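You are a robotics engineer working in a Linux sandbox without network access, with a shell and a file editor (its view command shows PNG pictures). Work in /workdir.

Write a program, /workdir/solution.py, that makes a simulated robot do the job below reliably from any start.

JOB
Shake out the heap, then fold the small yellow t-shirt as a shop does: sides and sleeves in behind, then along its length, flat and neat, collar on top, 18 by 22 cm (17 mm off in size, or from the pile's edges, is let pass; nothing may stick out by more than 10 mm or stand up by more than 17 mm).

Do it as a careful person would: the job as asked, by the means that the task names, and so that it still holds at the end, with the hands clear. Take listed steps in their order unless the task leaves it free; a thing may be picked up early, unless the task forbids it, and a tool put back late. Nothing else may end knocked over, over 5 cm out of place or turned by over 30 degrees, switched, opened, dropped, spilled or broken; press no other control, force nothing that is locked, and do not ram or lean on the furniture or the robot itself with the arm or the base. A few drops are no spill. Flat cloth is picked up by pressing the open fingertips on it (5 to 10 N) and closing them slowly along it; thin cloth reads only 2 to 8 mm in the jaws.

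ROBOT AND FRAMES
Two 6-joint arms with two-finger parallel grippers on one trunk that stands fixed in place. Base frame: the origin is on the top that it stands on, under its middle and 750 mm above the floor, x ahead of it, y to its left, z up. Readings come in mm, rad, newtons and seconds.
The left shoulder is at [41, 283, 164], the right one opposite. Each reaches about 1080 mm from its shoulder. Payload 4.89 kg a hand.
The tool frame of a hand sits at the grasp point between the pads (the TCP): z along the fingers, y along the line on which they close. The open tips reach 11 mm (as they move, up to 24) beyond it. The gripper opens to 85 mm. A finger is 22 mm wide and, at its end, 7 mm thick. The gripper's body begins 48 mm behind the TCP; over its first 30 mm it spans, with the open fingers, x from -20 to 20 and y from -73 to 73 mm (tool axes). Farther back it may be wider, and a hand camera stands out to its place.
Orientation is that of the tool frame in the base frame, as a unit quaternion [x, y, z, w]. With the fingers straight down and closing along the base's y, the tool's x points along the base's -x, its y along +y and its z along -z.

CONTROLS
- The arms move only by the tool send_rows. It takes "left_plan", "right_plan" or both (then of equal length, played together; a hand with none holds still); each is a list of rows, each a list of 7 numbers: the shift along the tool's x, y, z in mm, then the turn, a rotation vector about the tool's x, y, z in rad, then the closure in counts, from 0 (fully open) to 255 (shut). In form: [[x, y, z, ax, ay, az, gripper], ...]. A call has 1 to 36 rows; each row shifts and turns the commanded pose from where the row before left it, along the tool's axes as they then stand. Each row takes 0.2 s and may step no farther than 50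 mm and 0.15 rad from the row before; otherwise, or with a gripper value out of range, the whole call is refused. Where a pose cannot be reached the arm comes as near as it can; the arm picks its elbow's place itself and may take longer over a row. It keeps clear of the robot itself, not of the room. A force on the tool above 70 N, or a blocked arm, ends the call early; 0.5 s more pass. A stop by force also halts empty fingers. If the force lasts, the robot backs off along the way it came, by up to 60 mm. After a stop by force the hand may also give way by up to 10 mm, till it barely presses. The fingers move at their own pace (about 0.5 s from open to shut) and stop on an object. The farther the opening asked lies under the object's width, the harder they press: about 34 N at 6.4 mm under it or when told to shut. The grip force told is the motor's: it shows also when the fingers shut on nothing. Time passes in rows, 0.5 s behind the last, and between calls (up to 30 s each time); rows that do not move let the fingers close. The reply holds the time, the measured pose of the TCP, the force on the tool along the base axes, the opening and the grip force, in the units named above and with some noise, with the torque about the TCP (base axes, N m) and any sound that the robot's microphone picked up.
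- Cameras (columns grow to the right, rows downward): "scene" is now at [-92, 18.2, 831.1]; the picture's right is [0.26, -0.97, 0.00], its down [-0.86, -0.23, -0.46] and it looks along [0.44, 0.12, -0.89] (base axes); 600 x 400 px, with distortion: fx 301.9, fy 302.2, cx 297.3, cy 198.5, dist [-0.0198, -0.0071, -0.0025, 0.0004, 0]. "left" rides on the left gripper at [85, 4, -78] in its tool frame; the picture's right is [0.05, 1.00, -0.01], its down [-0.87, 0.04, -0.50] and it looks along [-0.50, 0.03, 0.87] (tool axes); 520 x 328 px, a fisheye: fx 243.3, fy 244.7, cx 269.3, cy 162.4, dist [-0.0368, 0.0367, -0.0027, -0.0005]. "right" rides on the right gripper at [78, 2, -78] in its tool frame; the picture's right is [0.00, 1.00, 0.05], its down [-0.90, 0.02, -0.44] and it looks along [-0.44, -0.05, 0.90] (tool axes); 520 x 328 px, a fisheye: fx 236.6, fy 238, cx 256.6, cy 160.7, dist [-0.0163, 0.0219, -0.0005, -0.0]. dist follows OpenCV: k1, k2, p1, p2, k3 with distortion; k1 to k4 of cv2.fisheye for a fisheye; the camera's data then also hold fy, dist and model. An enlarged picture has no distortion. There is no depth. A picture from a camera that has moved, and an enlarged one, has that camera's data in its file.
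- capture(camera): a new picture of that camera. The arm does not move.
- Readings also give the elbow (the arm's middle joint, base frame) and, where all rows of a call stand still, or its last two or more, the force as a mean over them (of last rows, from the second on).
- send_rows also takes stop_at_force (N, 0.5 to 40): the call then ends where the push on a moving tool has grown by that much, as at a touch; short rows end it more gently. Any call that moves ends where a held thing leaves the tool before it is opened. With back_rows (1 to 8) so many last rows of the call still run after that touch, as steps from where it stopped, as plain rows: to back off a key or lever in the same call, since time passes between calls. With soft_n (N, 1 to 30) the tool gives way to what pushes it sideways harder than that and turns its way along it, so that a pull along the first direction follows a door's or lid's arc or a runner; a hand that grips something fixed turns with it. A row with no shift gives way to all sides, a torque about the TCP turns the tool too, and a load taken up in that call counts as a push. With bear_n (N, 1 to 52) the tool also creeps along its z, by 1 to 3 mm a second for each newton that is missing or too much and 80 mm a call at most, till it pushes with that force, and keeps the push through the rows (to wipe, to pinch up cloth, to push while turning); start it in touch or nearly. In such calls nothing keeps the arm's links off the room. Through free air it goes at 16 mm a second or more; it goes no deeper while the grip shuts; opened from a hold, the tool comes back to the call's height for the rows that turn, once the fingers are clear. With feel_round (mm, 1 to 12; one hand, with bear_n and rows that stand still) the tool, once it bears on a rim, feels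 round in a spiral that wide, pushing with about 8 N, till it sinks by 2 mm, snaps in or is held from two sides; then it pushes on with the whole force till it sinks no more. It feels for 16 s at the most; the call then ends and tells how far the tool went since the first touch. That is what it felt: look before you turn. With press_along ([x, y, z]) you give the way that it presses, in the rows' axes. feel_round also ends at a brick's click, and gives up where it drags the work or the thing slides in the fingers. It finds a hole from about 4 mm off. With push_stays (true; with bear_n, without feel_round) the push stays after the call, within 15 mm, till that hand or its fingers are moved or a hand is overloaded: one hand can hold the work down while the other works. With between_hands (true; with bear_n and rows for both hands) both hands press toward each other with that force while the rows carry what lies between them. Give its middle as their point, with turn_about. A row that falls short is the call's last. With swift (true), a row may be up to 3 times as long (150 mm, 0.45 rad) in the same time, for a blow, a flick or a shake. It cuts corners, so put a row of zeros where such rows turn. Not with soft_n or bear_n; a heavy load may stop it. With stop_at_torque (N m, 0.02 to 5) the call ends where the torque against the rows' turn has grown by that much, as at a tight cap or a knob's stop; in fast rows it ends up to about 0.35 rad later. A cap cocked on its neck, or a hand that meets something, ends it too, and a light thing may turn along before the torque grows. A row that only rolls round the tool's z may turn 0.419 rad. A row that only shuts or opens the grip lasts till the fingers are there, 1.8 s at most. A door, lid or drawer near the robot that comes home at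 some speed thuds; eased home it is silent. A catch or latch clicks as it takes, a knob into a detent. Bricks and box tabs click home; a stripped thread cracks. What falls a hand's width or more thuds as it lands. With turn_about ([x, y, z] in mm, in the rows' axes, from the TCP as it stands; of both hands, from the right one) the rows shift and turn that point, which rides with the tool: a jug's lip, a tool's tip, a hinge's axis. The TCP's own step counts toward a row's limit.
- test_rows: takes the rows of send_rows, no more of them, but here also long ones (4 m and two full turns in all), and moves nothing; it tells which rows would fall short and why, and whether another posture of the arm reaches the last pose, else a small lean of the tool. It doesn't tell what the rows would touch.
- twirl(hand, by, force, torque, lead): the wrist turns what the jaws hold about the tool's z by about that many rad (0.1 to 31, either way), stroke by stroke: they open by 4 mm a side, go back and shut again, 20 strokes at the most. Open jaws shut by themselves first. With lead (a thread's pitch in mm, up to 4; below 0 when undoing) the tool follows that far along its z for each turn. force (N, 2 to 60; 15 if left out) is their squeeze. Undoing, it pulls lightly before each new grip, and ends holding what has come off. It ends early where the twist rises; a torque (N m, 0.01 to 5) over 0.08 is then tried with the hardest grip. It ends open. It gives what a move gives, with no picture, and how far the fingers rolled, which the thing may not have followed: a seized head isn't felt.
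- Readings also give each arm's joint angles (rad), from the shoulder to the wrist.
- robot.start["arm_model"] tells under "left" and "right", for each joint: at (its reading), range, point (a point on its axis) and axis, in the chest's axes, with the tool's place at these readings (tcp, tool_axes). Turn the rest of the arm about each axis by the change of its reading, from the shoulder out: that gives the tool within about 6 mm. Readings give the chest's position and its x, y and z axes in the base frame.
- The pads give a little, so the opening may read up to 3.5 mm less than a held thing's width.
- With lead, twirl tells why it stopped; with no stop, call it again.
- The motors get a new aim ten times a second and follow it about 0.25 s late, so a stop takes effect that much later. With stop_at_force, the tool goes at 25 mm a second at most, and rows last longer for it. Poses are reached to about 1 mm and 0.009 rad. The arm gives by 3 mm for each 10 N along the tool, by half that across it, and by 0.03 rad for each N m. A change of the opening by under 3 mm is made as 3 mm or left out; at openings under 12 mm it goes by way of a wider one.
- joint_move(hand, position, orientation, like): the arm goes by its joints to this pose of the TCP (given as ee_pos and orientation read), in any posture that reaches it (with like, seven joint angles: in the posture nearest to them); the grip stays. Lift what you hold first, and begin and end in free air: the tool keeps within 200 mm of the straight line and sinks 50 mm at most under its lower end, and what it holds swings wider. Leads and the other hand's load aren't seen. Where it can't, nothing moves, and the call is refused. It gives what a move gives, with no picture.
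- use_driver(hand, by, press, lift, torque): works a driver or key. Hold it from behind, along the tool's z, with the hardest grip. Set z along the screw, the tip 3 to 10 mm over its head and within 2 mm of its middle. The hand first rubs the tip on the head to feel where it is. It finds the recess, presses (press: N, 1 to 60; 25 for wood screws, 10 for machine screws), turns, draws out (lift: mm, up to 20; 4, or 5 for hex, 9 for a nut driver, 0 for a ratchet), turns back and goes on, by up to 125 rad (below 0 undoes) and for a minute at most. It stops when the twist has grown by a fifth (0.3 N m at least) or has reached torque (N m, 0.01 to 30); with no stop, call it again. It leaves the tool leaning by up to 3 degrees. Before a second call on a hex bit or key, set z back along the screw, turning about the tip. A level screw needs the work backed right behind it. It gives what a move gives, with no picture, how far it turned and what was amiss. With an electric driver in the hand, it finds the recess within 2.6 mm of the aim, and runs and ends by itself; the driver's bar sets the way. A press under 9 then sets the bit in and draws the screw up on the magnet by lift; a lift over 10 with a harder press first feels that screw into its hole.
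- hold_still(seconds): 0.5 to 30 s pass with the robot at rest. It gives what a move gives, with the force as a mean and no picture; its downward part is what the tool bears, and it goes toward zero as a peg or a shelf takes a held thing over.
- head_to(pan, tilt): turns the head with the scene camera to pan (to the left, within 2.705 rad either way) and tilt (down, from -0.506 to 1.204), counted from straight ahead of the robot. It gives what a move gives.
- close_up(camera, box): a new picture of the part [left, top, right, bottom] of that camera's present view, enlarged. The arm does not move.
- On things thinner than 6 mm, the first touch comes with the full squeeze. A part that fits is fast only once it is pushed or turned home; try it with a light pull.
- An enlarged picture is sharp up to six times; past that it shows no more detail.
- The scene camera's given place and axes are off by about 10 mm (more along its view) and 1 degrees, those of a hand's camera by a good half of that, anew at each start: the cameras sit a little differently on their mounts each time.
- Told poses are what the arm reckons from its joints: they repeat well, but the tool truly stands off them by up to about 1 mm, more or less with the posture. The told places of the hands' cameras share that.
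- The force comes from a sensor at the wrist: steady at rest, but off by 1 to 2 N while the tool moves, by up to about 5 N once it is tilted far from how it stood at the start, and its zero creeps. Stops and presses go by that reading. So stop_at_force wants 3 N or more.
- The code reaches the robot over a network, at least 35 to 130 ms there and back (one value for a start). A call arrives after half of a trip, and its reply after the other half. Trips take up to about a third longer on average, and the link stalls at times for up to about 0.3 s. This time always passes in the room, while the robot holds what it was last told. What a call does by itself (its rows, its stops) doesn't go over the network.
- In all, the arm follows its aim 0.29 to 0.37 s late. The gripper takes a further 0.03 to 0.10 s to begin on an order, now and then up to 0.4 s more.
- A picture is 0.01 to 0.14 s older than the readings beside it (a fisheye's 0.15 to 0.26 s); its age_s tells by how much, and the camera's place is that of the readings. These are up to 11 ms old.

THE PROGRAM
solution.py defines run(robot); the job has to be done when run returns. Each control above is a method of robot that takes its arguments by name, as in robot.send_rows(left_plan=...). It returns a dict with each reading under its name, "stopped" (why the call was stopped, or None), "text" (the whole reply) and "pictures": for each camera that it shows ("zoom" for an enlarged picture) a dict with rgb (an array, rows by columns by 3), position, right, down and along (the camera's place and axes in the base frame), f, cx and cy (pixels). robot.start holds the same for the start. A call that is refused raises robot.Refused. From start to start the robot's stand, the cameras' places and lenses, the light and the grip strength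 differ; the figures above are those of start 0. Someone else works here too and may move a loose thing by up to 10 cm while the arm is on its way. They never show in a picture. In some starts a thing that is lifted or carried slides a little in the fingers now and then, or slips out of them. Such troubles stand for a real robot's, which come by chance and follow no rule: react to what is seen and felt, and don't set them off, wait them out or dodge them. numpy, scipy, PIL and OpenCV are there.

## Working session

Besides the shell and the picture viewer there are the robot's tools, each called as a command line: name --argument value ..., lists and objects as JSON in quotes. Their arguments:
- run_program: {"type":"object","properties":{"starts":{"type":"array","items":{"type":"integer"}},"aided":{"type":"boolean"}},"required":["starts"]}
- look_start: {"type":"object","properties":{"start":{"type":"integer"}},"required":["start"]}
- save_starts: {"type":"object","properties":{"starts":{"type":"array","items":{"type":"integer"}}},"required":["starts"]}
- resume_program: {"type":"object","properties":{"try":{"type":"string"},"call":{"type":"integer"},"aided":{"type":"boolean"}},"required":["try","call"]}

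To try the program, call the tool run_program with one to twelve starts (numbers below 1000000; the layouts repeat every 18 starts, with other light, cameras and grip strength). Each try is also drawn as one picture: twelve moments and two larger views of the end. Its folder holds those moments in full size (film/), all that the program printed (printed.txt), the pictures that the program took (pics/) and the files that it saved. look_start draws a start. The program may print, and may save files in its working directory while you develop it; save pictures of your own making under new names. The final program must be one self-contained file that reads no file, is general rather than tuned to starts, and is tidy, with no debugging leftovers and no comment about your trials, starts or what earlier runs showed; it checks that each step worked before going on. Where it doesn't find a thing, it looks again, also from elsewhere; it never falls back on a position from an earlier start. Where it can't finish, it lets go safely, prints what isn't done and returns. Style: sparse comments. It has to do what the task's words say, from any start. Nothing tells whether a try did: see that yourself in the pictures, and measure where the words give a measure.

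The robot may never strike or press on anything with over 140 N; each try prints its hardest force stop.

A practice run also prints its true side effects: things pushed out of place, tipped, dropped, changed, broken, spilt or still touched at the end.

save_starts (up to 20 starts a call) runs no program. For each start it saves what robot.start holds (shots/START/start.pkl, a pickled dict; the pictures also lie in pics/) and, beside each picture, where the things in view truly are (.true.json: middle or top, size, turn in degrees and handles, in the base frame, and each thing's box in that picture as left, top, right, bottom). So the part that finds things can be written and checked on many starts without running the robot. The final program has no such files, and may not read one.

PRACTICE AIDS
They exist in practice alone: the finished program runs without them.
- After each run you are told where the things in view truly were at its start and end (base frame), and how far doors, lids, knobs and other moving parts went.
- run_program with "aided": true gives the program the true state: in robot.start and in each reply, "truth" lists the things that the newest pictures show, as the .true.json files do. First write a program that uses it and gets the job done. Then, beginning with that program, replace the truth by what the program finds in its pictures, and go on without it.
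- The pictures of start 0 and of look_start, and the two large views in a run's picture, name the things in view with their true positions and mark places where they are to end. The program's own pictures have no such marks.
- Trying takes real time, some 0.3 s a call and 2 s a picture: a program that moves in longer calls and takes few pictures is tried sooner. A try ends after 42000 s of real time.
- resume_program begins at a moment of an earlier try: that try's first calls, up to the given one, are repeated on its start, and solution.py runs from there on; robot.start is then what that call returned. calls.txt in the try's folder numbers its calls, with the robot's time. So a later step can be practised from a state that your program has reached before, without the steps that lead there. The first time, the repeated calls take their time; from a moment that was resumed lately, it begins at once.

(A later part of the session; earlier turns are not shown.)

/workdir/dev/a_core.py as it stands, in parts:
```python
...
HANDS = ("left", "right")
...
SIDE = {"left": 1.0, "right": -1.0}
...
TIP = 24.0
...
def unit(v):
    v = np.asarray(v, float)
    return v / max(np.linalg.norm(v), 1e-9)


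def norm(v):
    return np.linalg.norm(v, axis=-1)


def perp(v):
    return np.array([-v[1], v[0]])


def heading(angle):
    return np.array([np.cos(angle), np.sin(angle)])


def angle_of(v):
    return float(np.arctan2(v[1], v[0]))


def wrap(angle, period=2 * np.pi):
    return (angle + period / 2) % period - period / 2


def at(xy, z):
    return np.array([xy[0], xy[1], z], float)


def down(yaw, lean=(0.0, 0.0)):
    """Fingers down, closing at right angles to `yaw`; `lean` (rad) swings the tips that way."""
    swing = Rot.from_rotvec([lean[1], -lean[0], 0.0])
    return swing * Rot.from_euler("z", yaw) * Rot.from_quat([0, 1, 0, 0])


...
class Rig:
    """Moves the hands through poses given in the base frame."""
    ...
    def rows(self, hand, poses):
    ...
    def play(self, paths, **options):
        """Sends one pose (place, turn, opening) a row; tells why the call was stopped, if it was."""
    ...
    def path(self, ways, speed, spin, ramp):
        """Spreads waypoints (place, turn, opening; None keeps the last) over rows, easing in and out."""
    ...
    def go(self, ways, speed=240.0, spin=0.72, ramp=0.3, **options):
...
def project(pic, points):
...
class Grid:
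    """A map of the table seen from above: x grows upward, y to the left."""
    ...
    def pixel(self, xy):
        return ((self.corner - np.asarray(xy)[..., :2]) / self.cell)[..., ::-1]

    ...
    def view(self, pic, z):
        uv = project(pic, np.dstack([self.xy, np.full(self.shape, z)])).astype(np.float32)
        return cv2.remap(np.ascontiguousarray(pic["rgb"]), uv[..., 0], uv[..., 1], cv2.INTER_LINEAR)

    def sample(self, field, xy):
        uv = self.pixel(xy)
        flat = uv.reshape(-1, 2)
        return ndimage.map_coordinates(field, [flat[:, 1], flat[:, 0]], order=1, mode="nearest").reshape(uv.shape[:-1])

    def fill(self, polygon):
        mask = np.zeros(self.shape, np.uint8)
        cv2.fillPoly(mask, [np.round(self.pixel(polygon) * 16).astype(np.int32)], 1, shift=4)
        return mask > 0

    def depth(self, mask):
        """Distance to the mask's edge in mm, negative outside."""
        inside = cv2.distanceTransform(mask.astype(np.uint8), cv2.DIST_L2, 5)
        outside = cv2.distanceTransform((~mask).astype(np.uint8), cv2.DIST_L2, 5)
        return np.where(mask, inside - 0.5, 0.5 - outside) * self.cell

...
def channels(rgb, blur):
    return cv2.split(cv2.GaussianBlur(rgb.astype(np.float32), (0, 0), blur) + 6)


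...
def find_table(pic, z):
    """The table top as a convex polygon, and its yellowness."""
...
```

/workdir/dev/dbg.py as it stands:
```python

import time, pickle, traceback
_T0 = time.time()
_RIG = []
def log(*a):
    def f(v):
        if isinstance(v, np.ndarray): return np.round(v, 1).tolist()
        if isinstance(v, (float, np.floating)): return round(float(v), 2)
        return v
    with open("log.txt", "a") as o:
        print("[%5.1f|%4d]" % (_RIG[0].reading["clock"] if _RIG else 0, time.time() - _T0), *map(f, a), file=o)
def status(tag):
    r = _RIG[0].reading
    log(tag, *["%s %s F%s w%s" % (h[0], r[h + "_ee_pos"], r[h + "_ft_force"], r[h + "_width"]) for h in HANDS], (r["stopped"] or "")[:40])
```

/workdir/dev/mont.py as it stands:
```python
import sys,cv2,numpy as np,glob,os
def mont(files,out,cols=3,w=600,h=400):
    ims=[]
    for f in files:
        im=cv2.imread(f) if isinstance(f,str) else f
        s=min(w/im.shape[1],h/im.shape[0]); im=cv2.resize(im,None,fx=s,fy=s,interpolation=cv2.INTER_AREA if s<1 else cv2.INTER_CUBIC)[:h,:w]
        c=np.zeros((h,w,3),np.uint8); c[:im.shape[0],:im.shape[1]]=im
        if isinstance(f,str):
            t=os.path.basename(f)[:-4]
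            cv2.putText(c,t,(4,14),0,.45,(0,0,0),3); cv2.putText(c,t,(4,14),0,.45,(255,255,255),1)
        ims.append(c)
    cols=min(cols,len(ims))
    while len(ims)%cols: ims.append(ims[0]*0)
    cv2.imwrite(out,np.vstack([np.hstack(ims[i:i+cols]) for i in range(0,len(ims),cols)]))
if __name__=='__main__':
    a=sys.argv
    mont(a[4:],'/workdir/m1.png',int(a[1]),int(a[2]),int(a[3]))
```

View /workdir/m1.png

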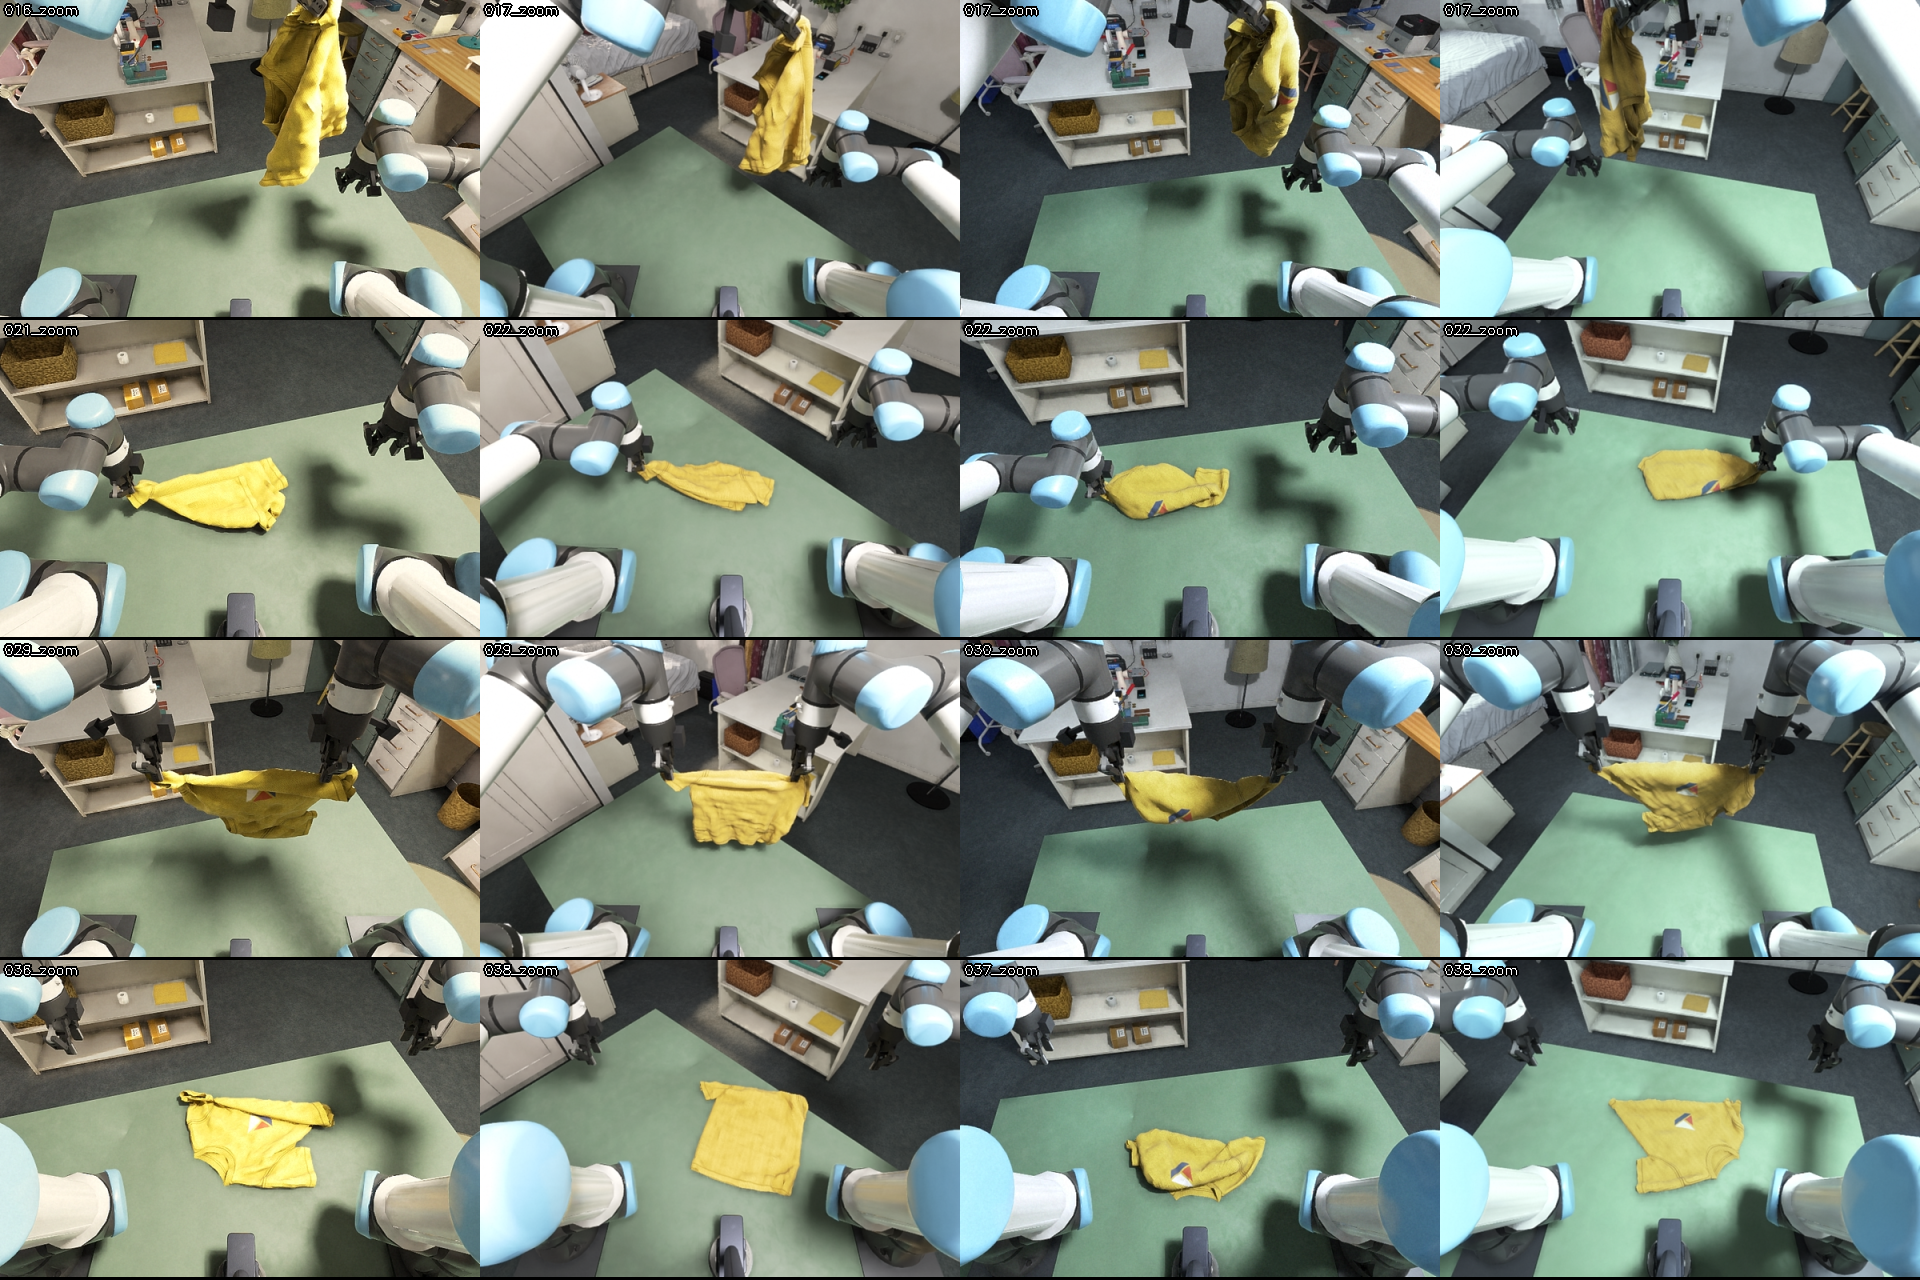

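```bash
cd /workdir && cat > dev/util.py <<'E'
import json,glob,sys,os,cv2,numpy as np
sys.path.insert(0,'/workdir/dev')
from mont import mont
def load(p):
    d=json.load(open(p.replace('.png','.json')))
    for k in ('position','right','down','along'): d[k]=np.array(d[k])
    d['rgb']=cv2.imread(p)[...,::-1].copy(); return d
def pics(run,kind='zoom'): return sorted(glob.glob(f'/workdir/runs/{run}/pics/*{kind}.png'))
E
python3 -c "
import sys; sys.path.insert(0,'dev')
from util import *
from a_core import *
g=Grid(1.,(50,600),(-330,270)); ims=[]
for s in (0,2,9):
    im=g.view(load(pics(f'006_start{s}')[-1]),-3)[...,::-1].copy()
    for x in range(100,600,100):
        for y in range(-300,300,100): cv2.circle(im,tuple(g.pixel([x,y]).astype(int).tolist()),2,(0,0,255),-1)
    ims.append(im)
ims+=[pics('006_start0')[0],pics('006_start2')[1],pics('006_start0','left')[1]]
mont(ims,'m1.png',3,600,550)
"
```

```text
(no output)
```

View /workdir/m1.png

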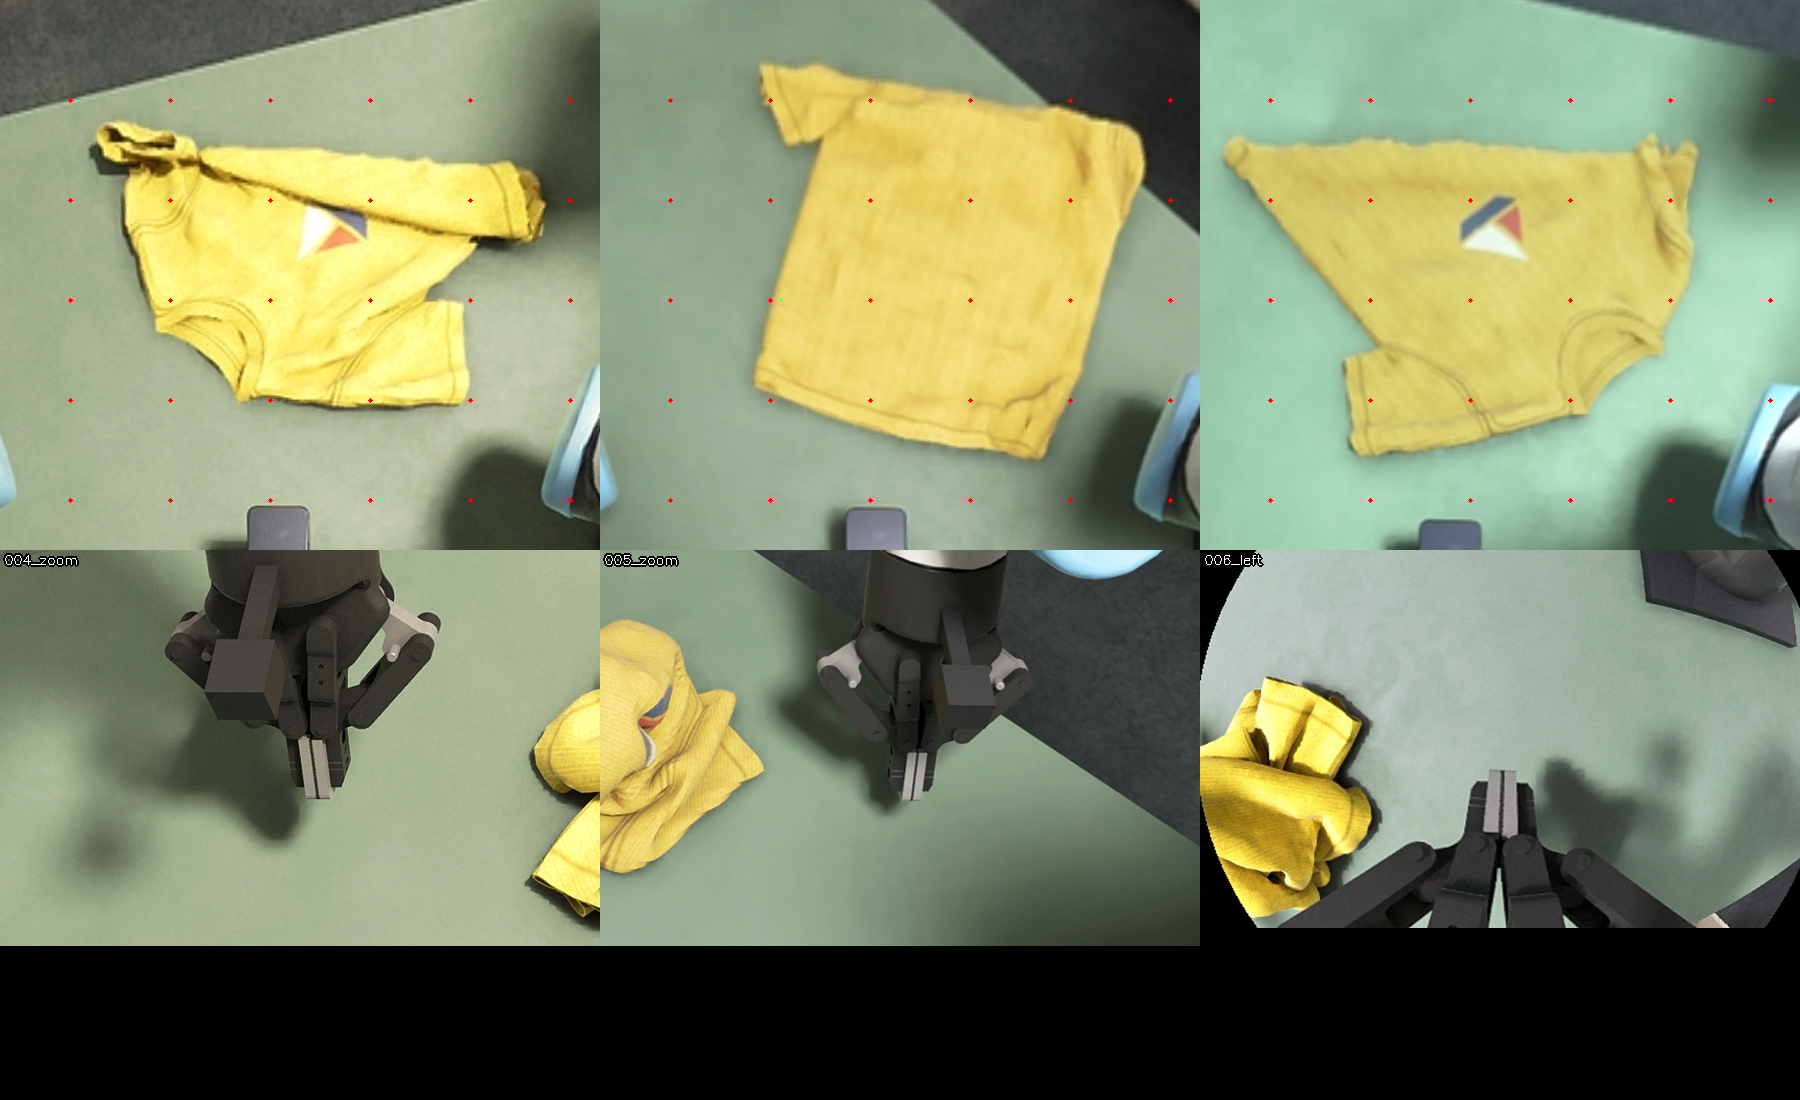

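```bash
cd /workdir && cat > dev/ecommon.py <<'E'
HALF = np.array([(147, 0), (152, 246), (186, 232), (243, 312), (49, 420), (0, 405)], float)
SHAPE = np.vstack([HALF, HALF[-2::-1] * [-1, 1]])
def truth(robot, box=None):
    r = robot.close_up(camera="scene", box=box or [90, 120, 510, 400])
    t = r["truth"][0]; log("truth", np.array(t["own_corners"]).astype(int).tolist(), t["neck"], t["lies_open"], t["top_z"], t["centre"], np.array(t["corners"]).astype(int).tolist())
    return t
def zoom(robot, pts):
    uv = project(_PIC[0], np.array(pts)); lo = np.maximum(uv.min(0), 0); hi = np.minimum(uv.max(0), [600, 400])
    return truth(robot, [int(lo[0]), int(lo[1]), int(hi[0]), int(hi[1])])
def around(robot, c, r, z=0):
    return zoom(robot, [at(np.array(c[:2]) + r * heading(a), z) for a in np.arange(0, 6.3, .5)])
_PIC = []
def yaw_for(rig, h, xy, a):
    nat = angle_of(xy[:2] - rig.arm[h].base)
    return nat + wrap(a - nat, np.pi)
def pinch(rig, spots, zt, opening, force=6):
    rig.go({h: [(at(xy, zt + 110), down(y), opening), (at(xy, zt + TIP + 12),)] for h, (xy, y) in spots.items()}, speed=380, spin=1.6)
    rig.go({h: [(at(xy, zt + TIP + 0.5),)] for h, (xy, y) in spots.items()}, speed=40, ramp=0)
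    status("down")
    rig.play({h: [(rig.pos[h] + [0.15 * (i % 2), 0, 0], rig.rot[h], w) for i, w in enumerate([opening] + list(np.linspace(opening, 0, 6)[1:]) + [0], 1)] for h in spots}, bear_n=force)
    status("pinched")
def stretch(rig, most):
    u = unit(rig.pos["left"] - rig.pos["right"]); d = norm(rig.pos["left"] - rig.pos["right"])
    rig.go({h: [(rig.pos[h] + SIDE[h] * u * (most - d) / 2,)] for h in HANDS}, speed=25, ramp=0, stop_at_force=3)
    status("stretched %.0f" % norm(rig.pos["left"] - rig.pos["right"]))
def run(robot):
    try: main(robot)
    except Exception: log(traceback.format_exc()); status("fail"); log(_RIG[0].reading["text"][-400:])
E
cat > dev/e4.py <<'E'
def main(robot):
    rig = Rig(robot); _RIG.append(rig)
    pic = robot.capture(camera="scene")["pictures"]["scene"]; _PIC.append(pic)
    t = truth(robot); oc = np.array(t["own_corners"]); c = np.array(t["centre"][:2]); zt = oc[:, 2].min() - 1
    poly, tone = find_table(pic, zt); g = Grid(4.)
    free = g.fill(poly) & (norm(g.xy - [25, 0]) > 70)
    for h in HANDS: free &= np.abs(g.xy - rig.arm[h].base).max(-1) > 100
    clear = g.depth(free)
    if t["lies_open"] > 0.7:
        A, B = sorted(oc[:2, :2], key=lambda p: -p[1]); u = unit(A - B); n = perp(u); n *= np.sign(n @ (c - A))
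        spots = {"left": A - 17 * u + 14 * n, "right": B + 17 * u + 14 * n}; drop = 410; shape = SHAPE
    else:
        A, B = oc[1, :2], oc[2, :2]; u = unit(A - B); n = perp(u); n *= np.sign(n @ (c - A))
        spots = {"left": A - 22 * u + 14 * n, "right": B + 3 * u + 22 * n}; drop = 440; shape = np.array([(160,0),(-160,0),(-200,250),(0,460),(230,290)])
    best = None
    for a in np.radians(np.arange(-50, 51, 10)):
        ax = -heading(a); P = shape[:, :1] * perp(-ax) + shape[:, 1:] * ax
        P = np.vstack([P * s + np.roll(P, 1, 0) * (1 - s) for s in np.arange(0, 1, .125)])
        C = g.xy[::4, ::4].reshape(-1, 2); C = C[(C[:, 0] > 200) & (abs(C[:, 1]) < 300)]
        sc = g.sample(clear, C[:, None] + P).min(1) - 10 * abs(a)
        if best is None or sc.max() > best[0]: best = (sc.max(), C[sc.argmax()], a)
    log("place", *best); _, H, a = best; d = heading(a); lat = perp(d)
    ways = {h: [(at(spots[h], zt + 110), down(angle_of(-SIDE[h] * u)), 34), (at(spots[h], zt + 25), down(angle_of(-SIDE[h] * u)), 34)] for h in HANDS}
    r = robot.test_rows(**{h + "_plan": rig.rows(h, ways[h]) for h in HANDS}); log({k: v for k, v in r.items() if k != "truth"})
    pinch(rig, {h: (spots[h], angle_of(-SIDE[h] * u)) for h in HANDS}, zt, 34)
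    for h in HANDS: robot.capture(camera=h)
    W = norm(spots["left"] - spots["right"]); S = H - d * (drop - 30)
    both = lambda m, z, w, lean=0: {h: (at(m + SIDE[h] * lat * w / 2, z), down(angle_of(-SIDE[h] * lat), -d * lean)) for h in HANDS}
    seq = lambda *st: {h: [s[h] for s in st] for h in HANDS}
    M = H - d * drop * 0.6
    rig.go(seq({h: (rig.pos[h] + [*(c - (A + B) / 2) * .5, 220],) for h in HANDS}, both(M, zt + drop + 90, W - 20))); status("up")
    stretch(rig, W + 60); W = norm(rig.pos["left"] - rig.pos["right"]) - 10
    truth(robot, [30, 20, 570, 380])
    z = zt + drop + 90
    rig.play({h: [(*both(M + d * s, z, W)[h], 0) for s in (70, -60, 70, -60, 0, 0)] for h in HANDS}, swift=True); status("shaken")
    t = truth(robot, [30, 20, 570, 380])
    rig.go(seq(both(S + 30 * d, zt + drop + 45, W), both(S + 70 * d, zt + drop - 30, W), both(H, zt + 36, W, 0.5)), speed=200); status("laid")
    truth(robot)
    rig.go({x: [(rig.pos[x] + [*d * 4, 2], None, 30), (rig.pos[x] + [*d * 25, 50],), (at([450, SIDE[x] * 190], 340), down(0))] for x in HANDS}, speed=350, spin=1.6); status("park")
    around(robot, H - d * 220, 290)
E
cat dev/a_core.py dev/dbg.py dev/ecommon.py dev/e4.py > solution.py; tail -n2 runs/006_start{2,9}/calls.txt
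```

```text
==> runs/006_start2/calls.txt <==
29 70.5 s send_rows
30 70.6 s close_up

==> runs/006_start9/calls.txt <==
29 58.2 s send_rows
30 58.2 s close_up
```

resume_program --try "006_start2" --call 29 --aided true

```text
start 2: the program ran to its end; ended at 86 s after 9 calls; force stops 0; side effects: kid tee is still touched; picture: runs/007_start2/film.png
truly, at the start (base frame, mm): small yellow t-shirt middle [384.0, 10.0, 27.0], its own corners (two of the hem, then the upper outer ends) [[448.0, -37.0, -4.0], [387.0, 2.0, -4.0], [410.0, 117.0, -4.0], [376.0, -84.0, -4.0]], the middle of its top edge [335.0, 81.0, 0.0], 21% lying open
truly, at the end (base frame, mm): small yellow t-shirt middle [454.0, 317.0, 255.0], its own corners (two of the hem, then the upper outer ends) [[387.0, 199.0, 446.0], [518.0, 441.0, 484.0], [567.0, 499.0, 154.0], [343.0, 182.0, 121.0]], the middle of its top edge [459.0, 319.0, 58.0], 14% lying open
```

```bash
cd /workdir; cut -c1-400 runs/007_start2/log.txt; tail -n 11 runs/007_start2/calls.txt
```

```text
[ 70.5| 673] truth [[148, -156, -4], [215, 118, 8], [514, 107, 3], [393, -242, -4]] [438.0, -118.0, 0.0] 0.72 49.0 [373.0, -80.0, 4.0] [[528, 116, 2], [215, 119, -4], [145, -166, 1], [462, -252, 9]]
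[ 70.5| 674] place 114.96 [676.0, 220.0] -0.52
[ 70.5| 674] {'stopped': None, 'text': 'every row is in reach', 'every row is in reach': '', 'pictures': {}}
[ 74.3| 685] down l [225.0, 99.0, 20.2] F[0.1, 0.0, 6.3] w33.8 r [165.5, -142.5, 21.9] F[-0.4, -0.2, 0.1] w33.8 
[ 81.9| 748] pinched l [226.1, 98.8, 21.3] F[1.4, -0.7, 6.3] w7.2 r [166.6, -141.9, 21.2] F[0.8, -1.5, 5.8] w7.6 
[ 86.2| 784] Traceback (most recent call last):
  File "solution.py", line 357, in run
    try: main(robot)
         ~~~~^^^^^^^
  File "solution.py", line 389, in main
    rig.go(seq({h: (rig.pos[h] + [*(c - (A + B) / 2) * .5, 220],) for h in HANDS}, both(M, zt + drop + 90, W - 20))); status("up")
    ~~~~~~^^^^^^^^^^^^^^^^^^^^^^^^^^^^^^^^^^^^^^^^^^^^^^^^^^^^^^^^^^^^^^^^^^^^^^^^^^^^^^^^^^^^^^^^^^^^^^^^^^^^^^^^^^
  File "solution.py", line 191, in go
    raise Setback(f"the {h} hand fell short of its aim")
<run_path>.Setback: the left hand fell short of its aim

[ 86.2| 784] fail l [512.6, 428.8, 486.8] F[-0.1, -0.9, -0.4] w3.0 r [397.8, 212.8, 471.3] F[0.0, -0.6, 0.4] w6.8 
[ 86.2| 784] d out of reach, approached as far as the arm can: row 16 (row 16: joint 3 at its end (1 is at the shoulder); short by 22.0 mm and 0.017 rad)
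left joints allow a turn about the tool's z of: [0.524, -5.411]
right joints allow a turn about the tool's z of: [3.142, -2.793]
chest position: [-0.0, -0.1, 163.8]
chest axes: [[1.0, 0.0, 0.0], [0.0, 1.0, 0.0], [0.0, 0.0, 1.0]]
head pan, tilt: [0.002, 0.869]
28 62.8 s send_rows
29 70.5 s send_rows
30 70.6 s capture
31 70.7 s close_up
32 70.8 s test_rows
33 73.2 s send_rows
34 74.3 s send_rows
35 81.9 s send_rows
36 82.0 s capture
37 82.0 s capture
38 86.2 s send_rows
```

View /workdir/runs/007_start2/film.png

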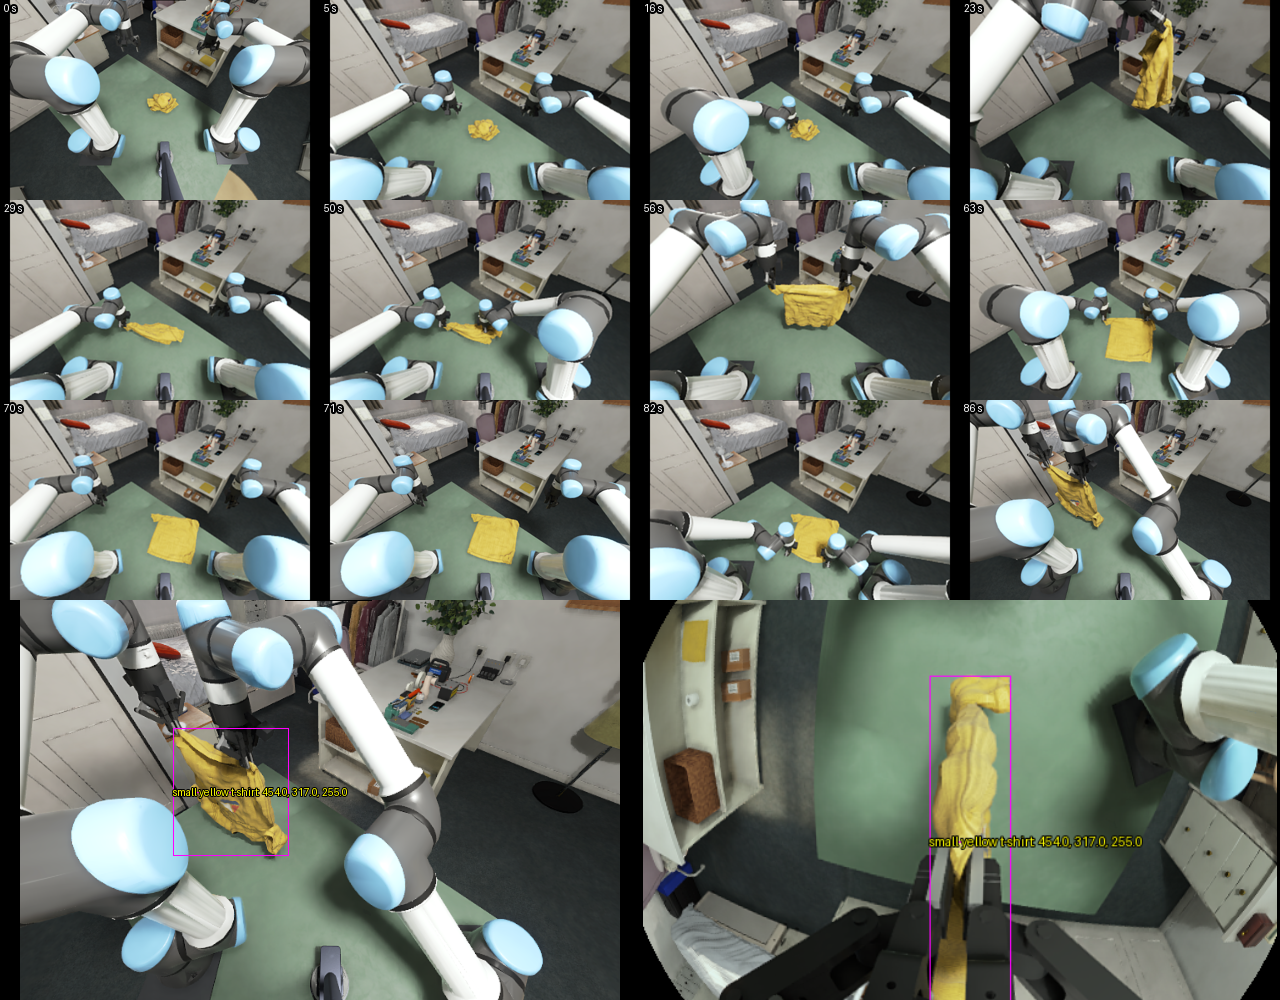

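```bash
cd /workdir && sed -i 's/(abs(C\[:, 1\]) < 300)/(abs(C[:, 1] + 250 * ax[1]) < 170)/' dev/e4.py && cat >> dev/e4.py <<'E'
E
cat dev/a_core.py dev/dbg.py dev/ecommon.py dev/e4.py > solution.py; python3 dev/mont.py 2 520 328 $(ls runs/007_start2/pics/*{left,right}.png | sort | tail -n2)
```

```text
(no output)
```

resume_program --try "006_start2" --call 29 --aided true

```text
start 2: the program ran to its end; ended at 95 s after 14 calls; force stops 0; side effects: kid tee is still touched; picture: runs/008_start2/film.png
truly, at the start (base frame, mm): small yellow t-shirt middle [384.0, 10.0, 27.0], its own corners (two of the hem, then the upper outer ends) [[448.0, -37.0, -4.0], [387.0, 2.0, -4.0], [410.0, 117.0, -4.0], [376.0, -84.0, -4.0]], the middle of its top edge [335.0, 81.0, 0.0], 21% lying open
truly, at the end (base frame, mm): small yellow t-shirt middle [395.0, 138.0, 8.0], its own corners (two of the hem, then the upper outer ends) [[592.0, 156.0, 56.0], [375.0, 365.0, 62.0], [193.0, 210.0, 2.0], [469.0, -77.0, 12.0]], the middle of its top edge [281.0, 9.0, 0.0], 74% lying open
```

```bash
cd /workdir; cut -c1-300 runs/008_start2/log.txt | grep -v '^ '; python3 dev/mont.py 3 600 400 $(ls runs/008_start2/pics/*.png | sort | tail -n5)
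```

```text
[ 70.5|  51] truth [[148, -156, -4], [215, 118, 8], [514, 107, 3], [393, -242, -4]] [438.0, -118.0, 0.0] 0.72 49.0 [373.0, -80.0, 4.0] [[528, 116, 2], [215, 119, -4], [145, -166, 1], [462, -252, 9]]
[ 70.5|  51] place 81.18 [516.0, 300.0] 0.87
[ 70.5|  51] {'stopped': None, 'text': 'every row is in reach', 'every row is in reach': '', 'pictures': {}}
[ 74.3|  62] down l [225.2, 99.0, 20.3] F[-0.6, 0.6, 5.6] w33.8 r [165.4, -141.9, 22.0] F[-0.3, -0.2, 0.3] w33.8 
[ 81.8| 129] pinched l [225.2, 98.6, 21.2] F[0.9, 0.6, 6.7] w7.6 r [165.8, -142.0, 21.1] F[0.8, -1.6, 8.7] w7.6 
[ 85.7| 161] up l [270.3, 184.0, 494.1] F[0.5, -0.1, -0.8] w3.0 r [447.8, 38.0, 490.7] F[0.2, -1.2, -0.5] w4.9 
[ 87.8| 175] stretched 277 l [252.9, 199.0, 494.0] F[1.6, -1.2, 0.1] w3.0 r [466.4, 22.5, 490.5] F[-1.5, 0.6, -0.5] w4.9 stopped in row 7 (right hand): the force
[ 87.8| 177] truth [[477, 8, 464], [240, 207, 484], [227, 264, 160], [467, -30, 142]] [376.0, 126.0, 78.0] 0.13 492.0 [367.0, 109.0, 273.0] [[227, 276, 158], [213, 242, 203], [465, -41, 153], [508, 36, 127]]
[ 90.4| 196] shaken l [255.4, 197.8, 494.9] F[0.6, -0.7, 0.0] w3.0 r [460.3, 25.2, 494.8] F[-0.3, 0.1, -1.1] w4.9 
[ 90.4| 197] truth [[471, 11, 469], [243, 206, 485], [205, 249, 161], [461, -41, 146]] [358.0, 94.0, 77.0] 0.12 492.0 [361.0, 101.0, 274.0] [[503, 18, 120], [202, 261, 159], [193, 246, 166], [459, -53, 157]]
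[ 94.8| 230] Traceback (most recent call last):
<run_path>.Setback: the left hand fell short of its aim

[ 94.8| 230] fail l [390.3, 359.7, 70.3] F[0.6, -1.7, 0.4] w3.0 r [587.1, 178.4, 78.6] F[0.2, 0.4, -0.5] w4.6 
[ 94.8| 230] nd out of reach, approached as far as the arm can: row 16 (row 16: joint 3 at its end (1 is at the shoulder); short by 13.0 mm and 0.017 rad)
left joints allow a turn about the tool's z of: [1.92, -4.189]
right joints allow a turn about the tool's z of: [4.712, -1.222]
chest position: [-0.0, -0.1, 163.8]
chest axes: [[1.0, 0.0, 0.0], [0.0, 1.0, 0.0], [0.0, 0.0, 1.0]]
head pan, tilt: [0.002, 0.869]
```

View /workdir/m1.png

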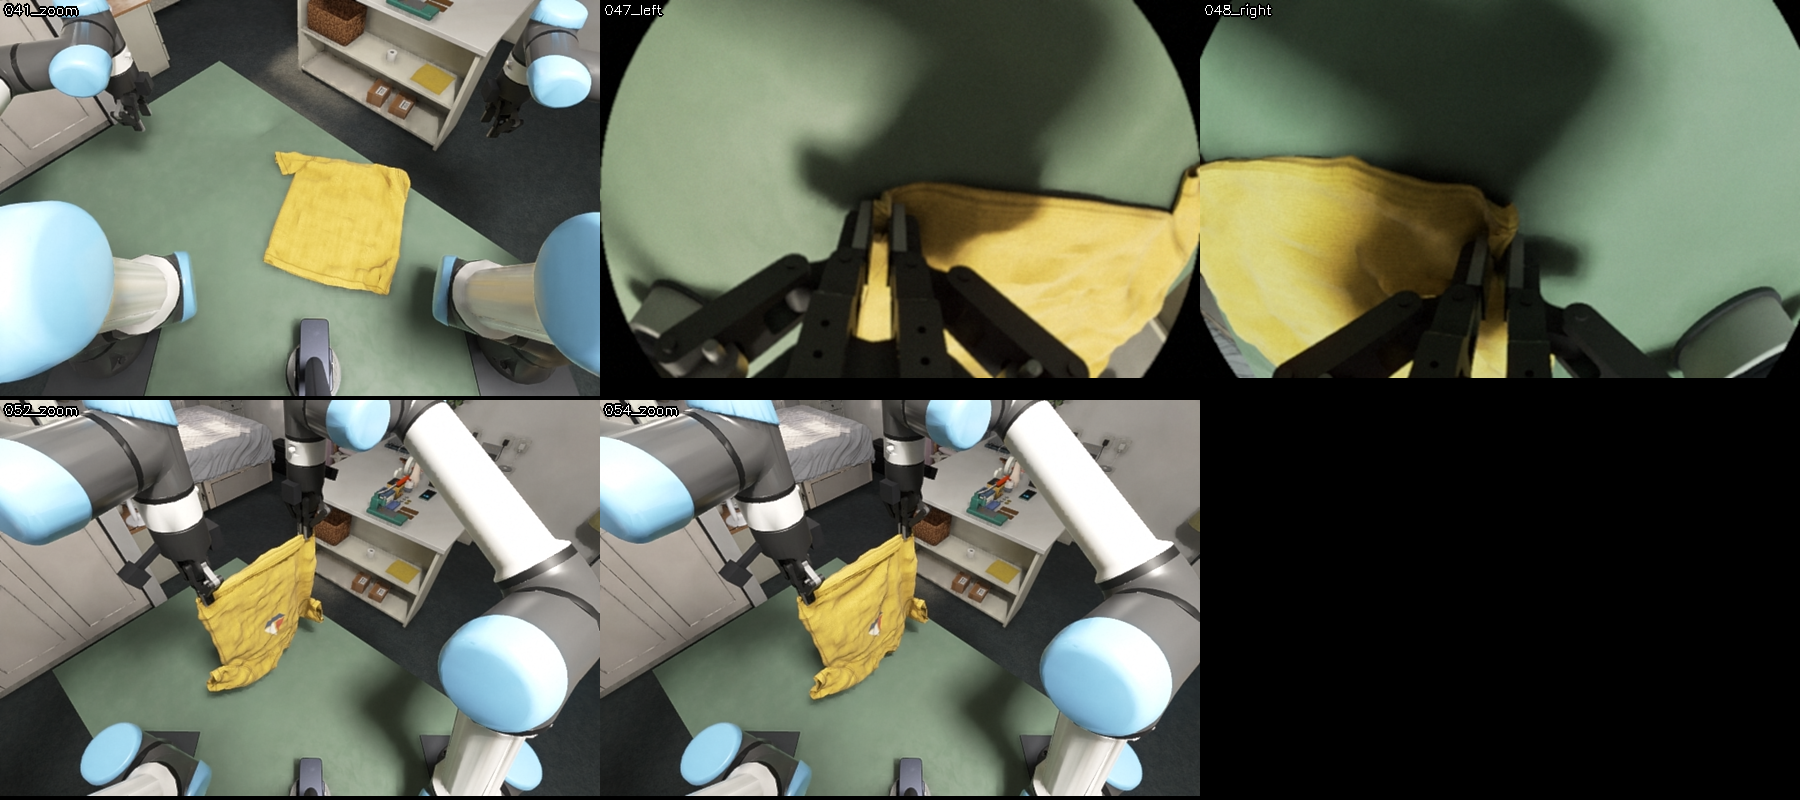

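```bash
cd /workdir && python3 -c "
import cv2
im=cv2.imread('runs/008_start2/film.png')[600:]
cv2.imwrite('m1.png',im)"
```

```text
(no output)
```

View /workdir/m1.png

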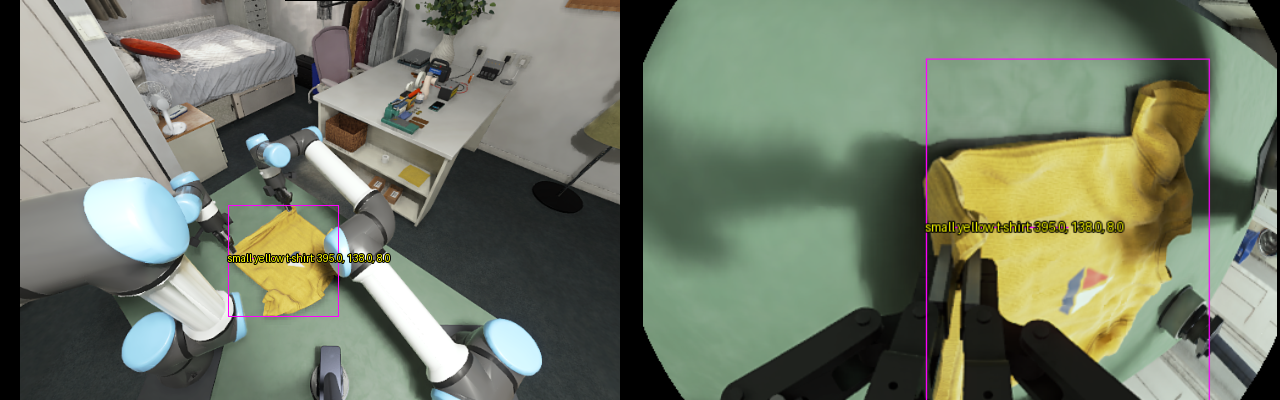

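```bash
cd /workdir && python3 -c "
import sys,pickle; sys.path.insert(0,'dev')
from util import *
from a_core import *
ims=[]
for s in (8,14,24,19,68,1):
    p=pickle.load(open(f'shots/{s}/start.pkl','rb'))['pictures']['scene']
    c=json.load(open(f'shots/{s}/pics/000_scene.true.json'))['things'][0]['centre']
    g=Grid(1.2,(c[0]-150,c[0]+190),(c[1]-180,c[1]+180)); v=g.view(p,0)
    r,gg,b=channels(v,.7)
    f=lambda v,a,b: cv2.applyColorMap(np.clip((v-a)/(b-a)*255,0,255).astype(np.uint8),cv2.COLORMAP_JET)
    sc=np.zeros((284,300,3),np.uint8); G=Grid(3.,(0,600),(-300,300)); w=G.view(p,0)[G.fill(find_table(p,0)[0])]; sc[270-w[:,2].astype(int),w[:,0]]=w[:,::-1]
    s2=np.zeros((284,300,3),np.uint8); W=w+6.; s2[np.clip(140-(W[:,0]-W[:,1])/(W[:,0]+W[:,1])*700,0,283).astype(int),np.clip(80+(W[:,0]-W[:,2])/(W[:,0]+W[:,2])*300,0,299).astype(int)]=w[:,::-1]
    ims.append(np.vstack([v[:284,:300,::-1],sc,s2]))
cv2.imwrite('m1.png',np.hstack(ims))
"
```

```text
(no output)
```

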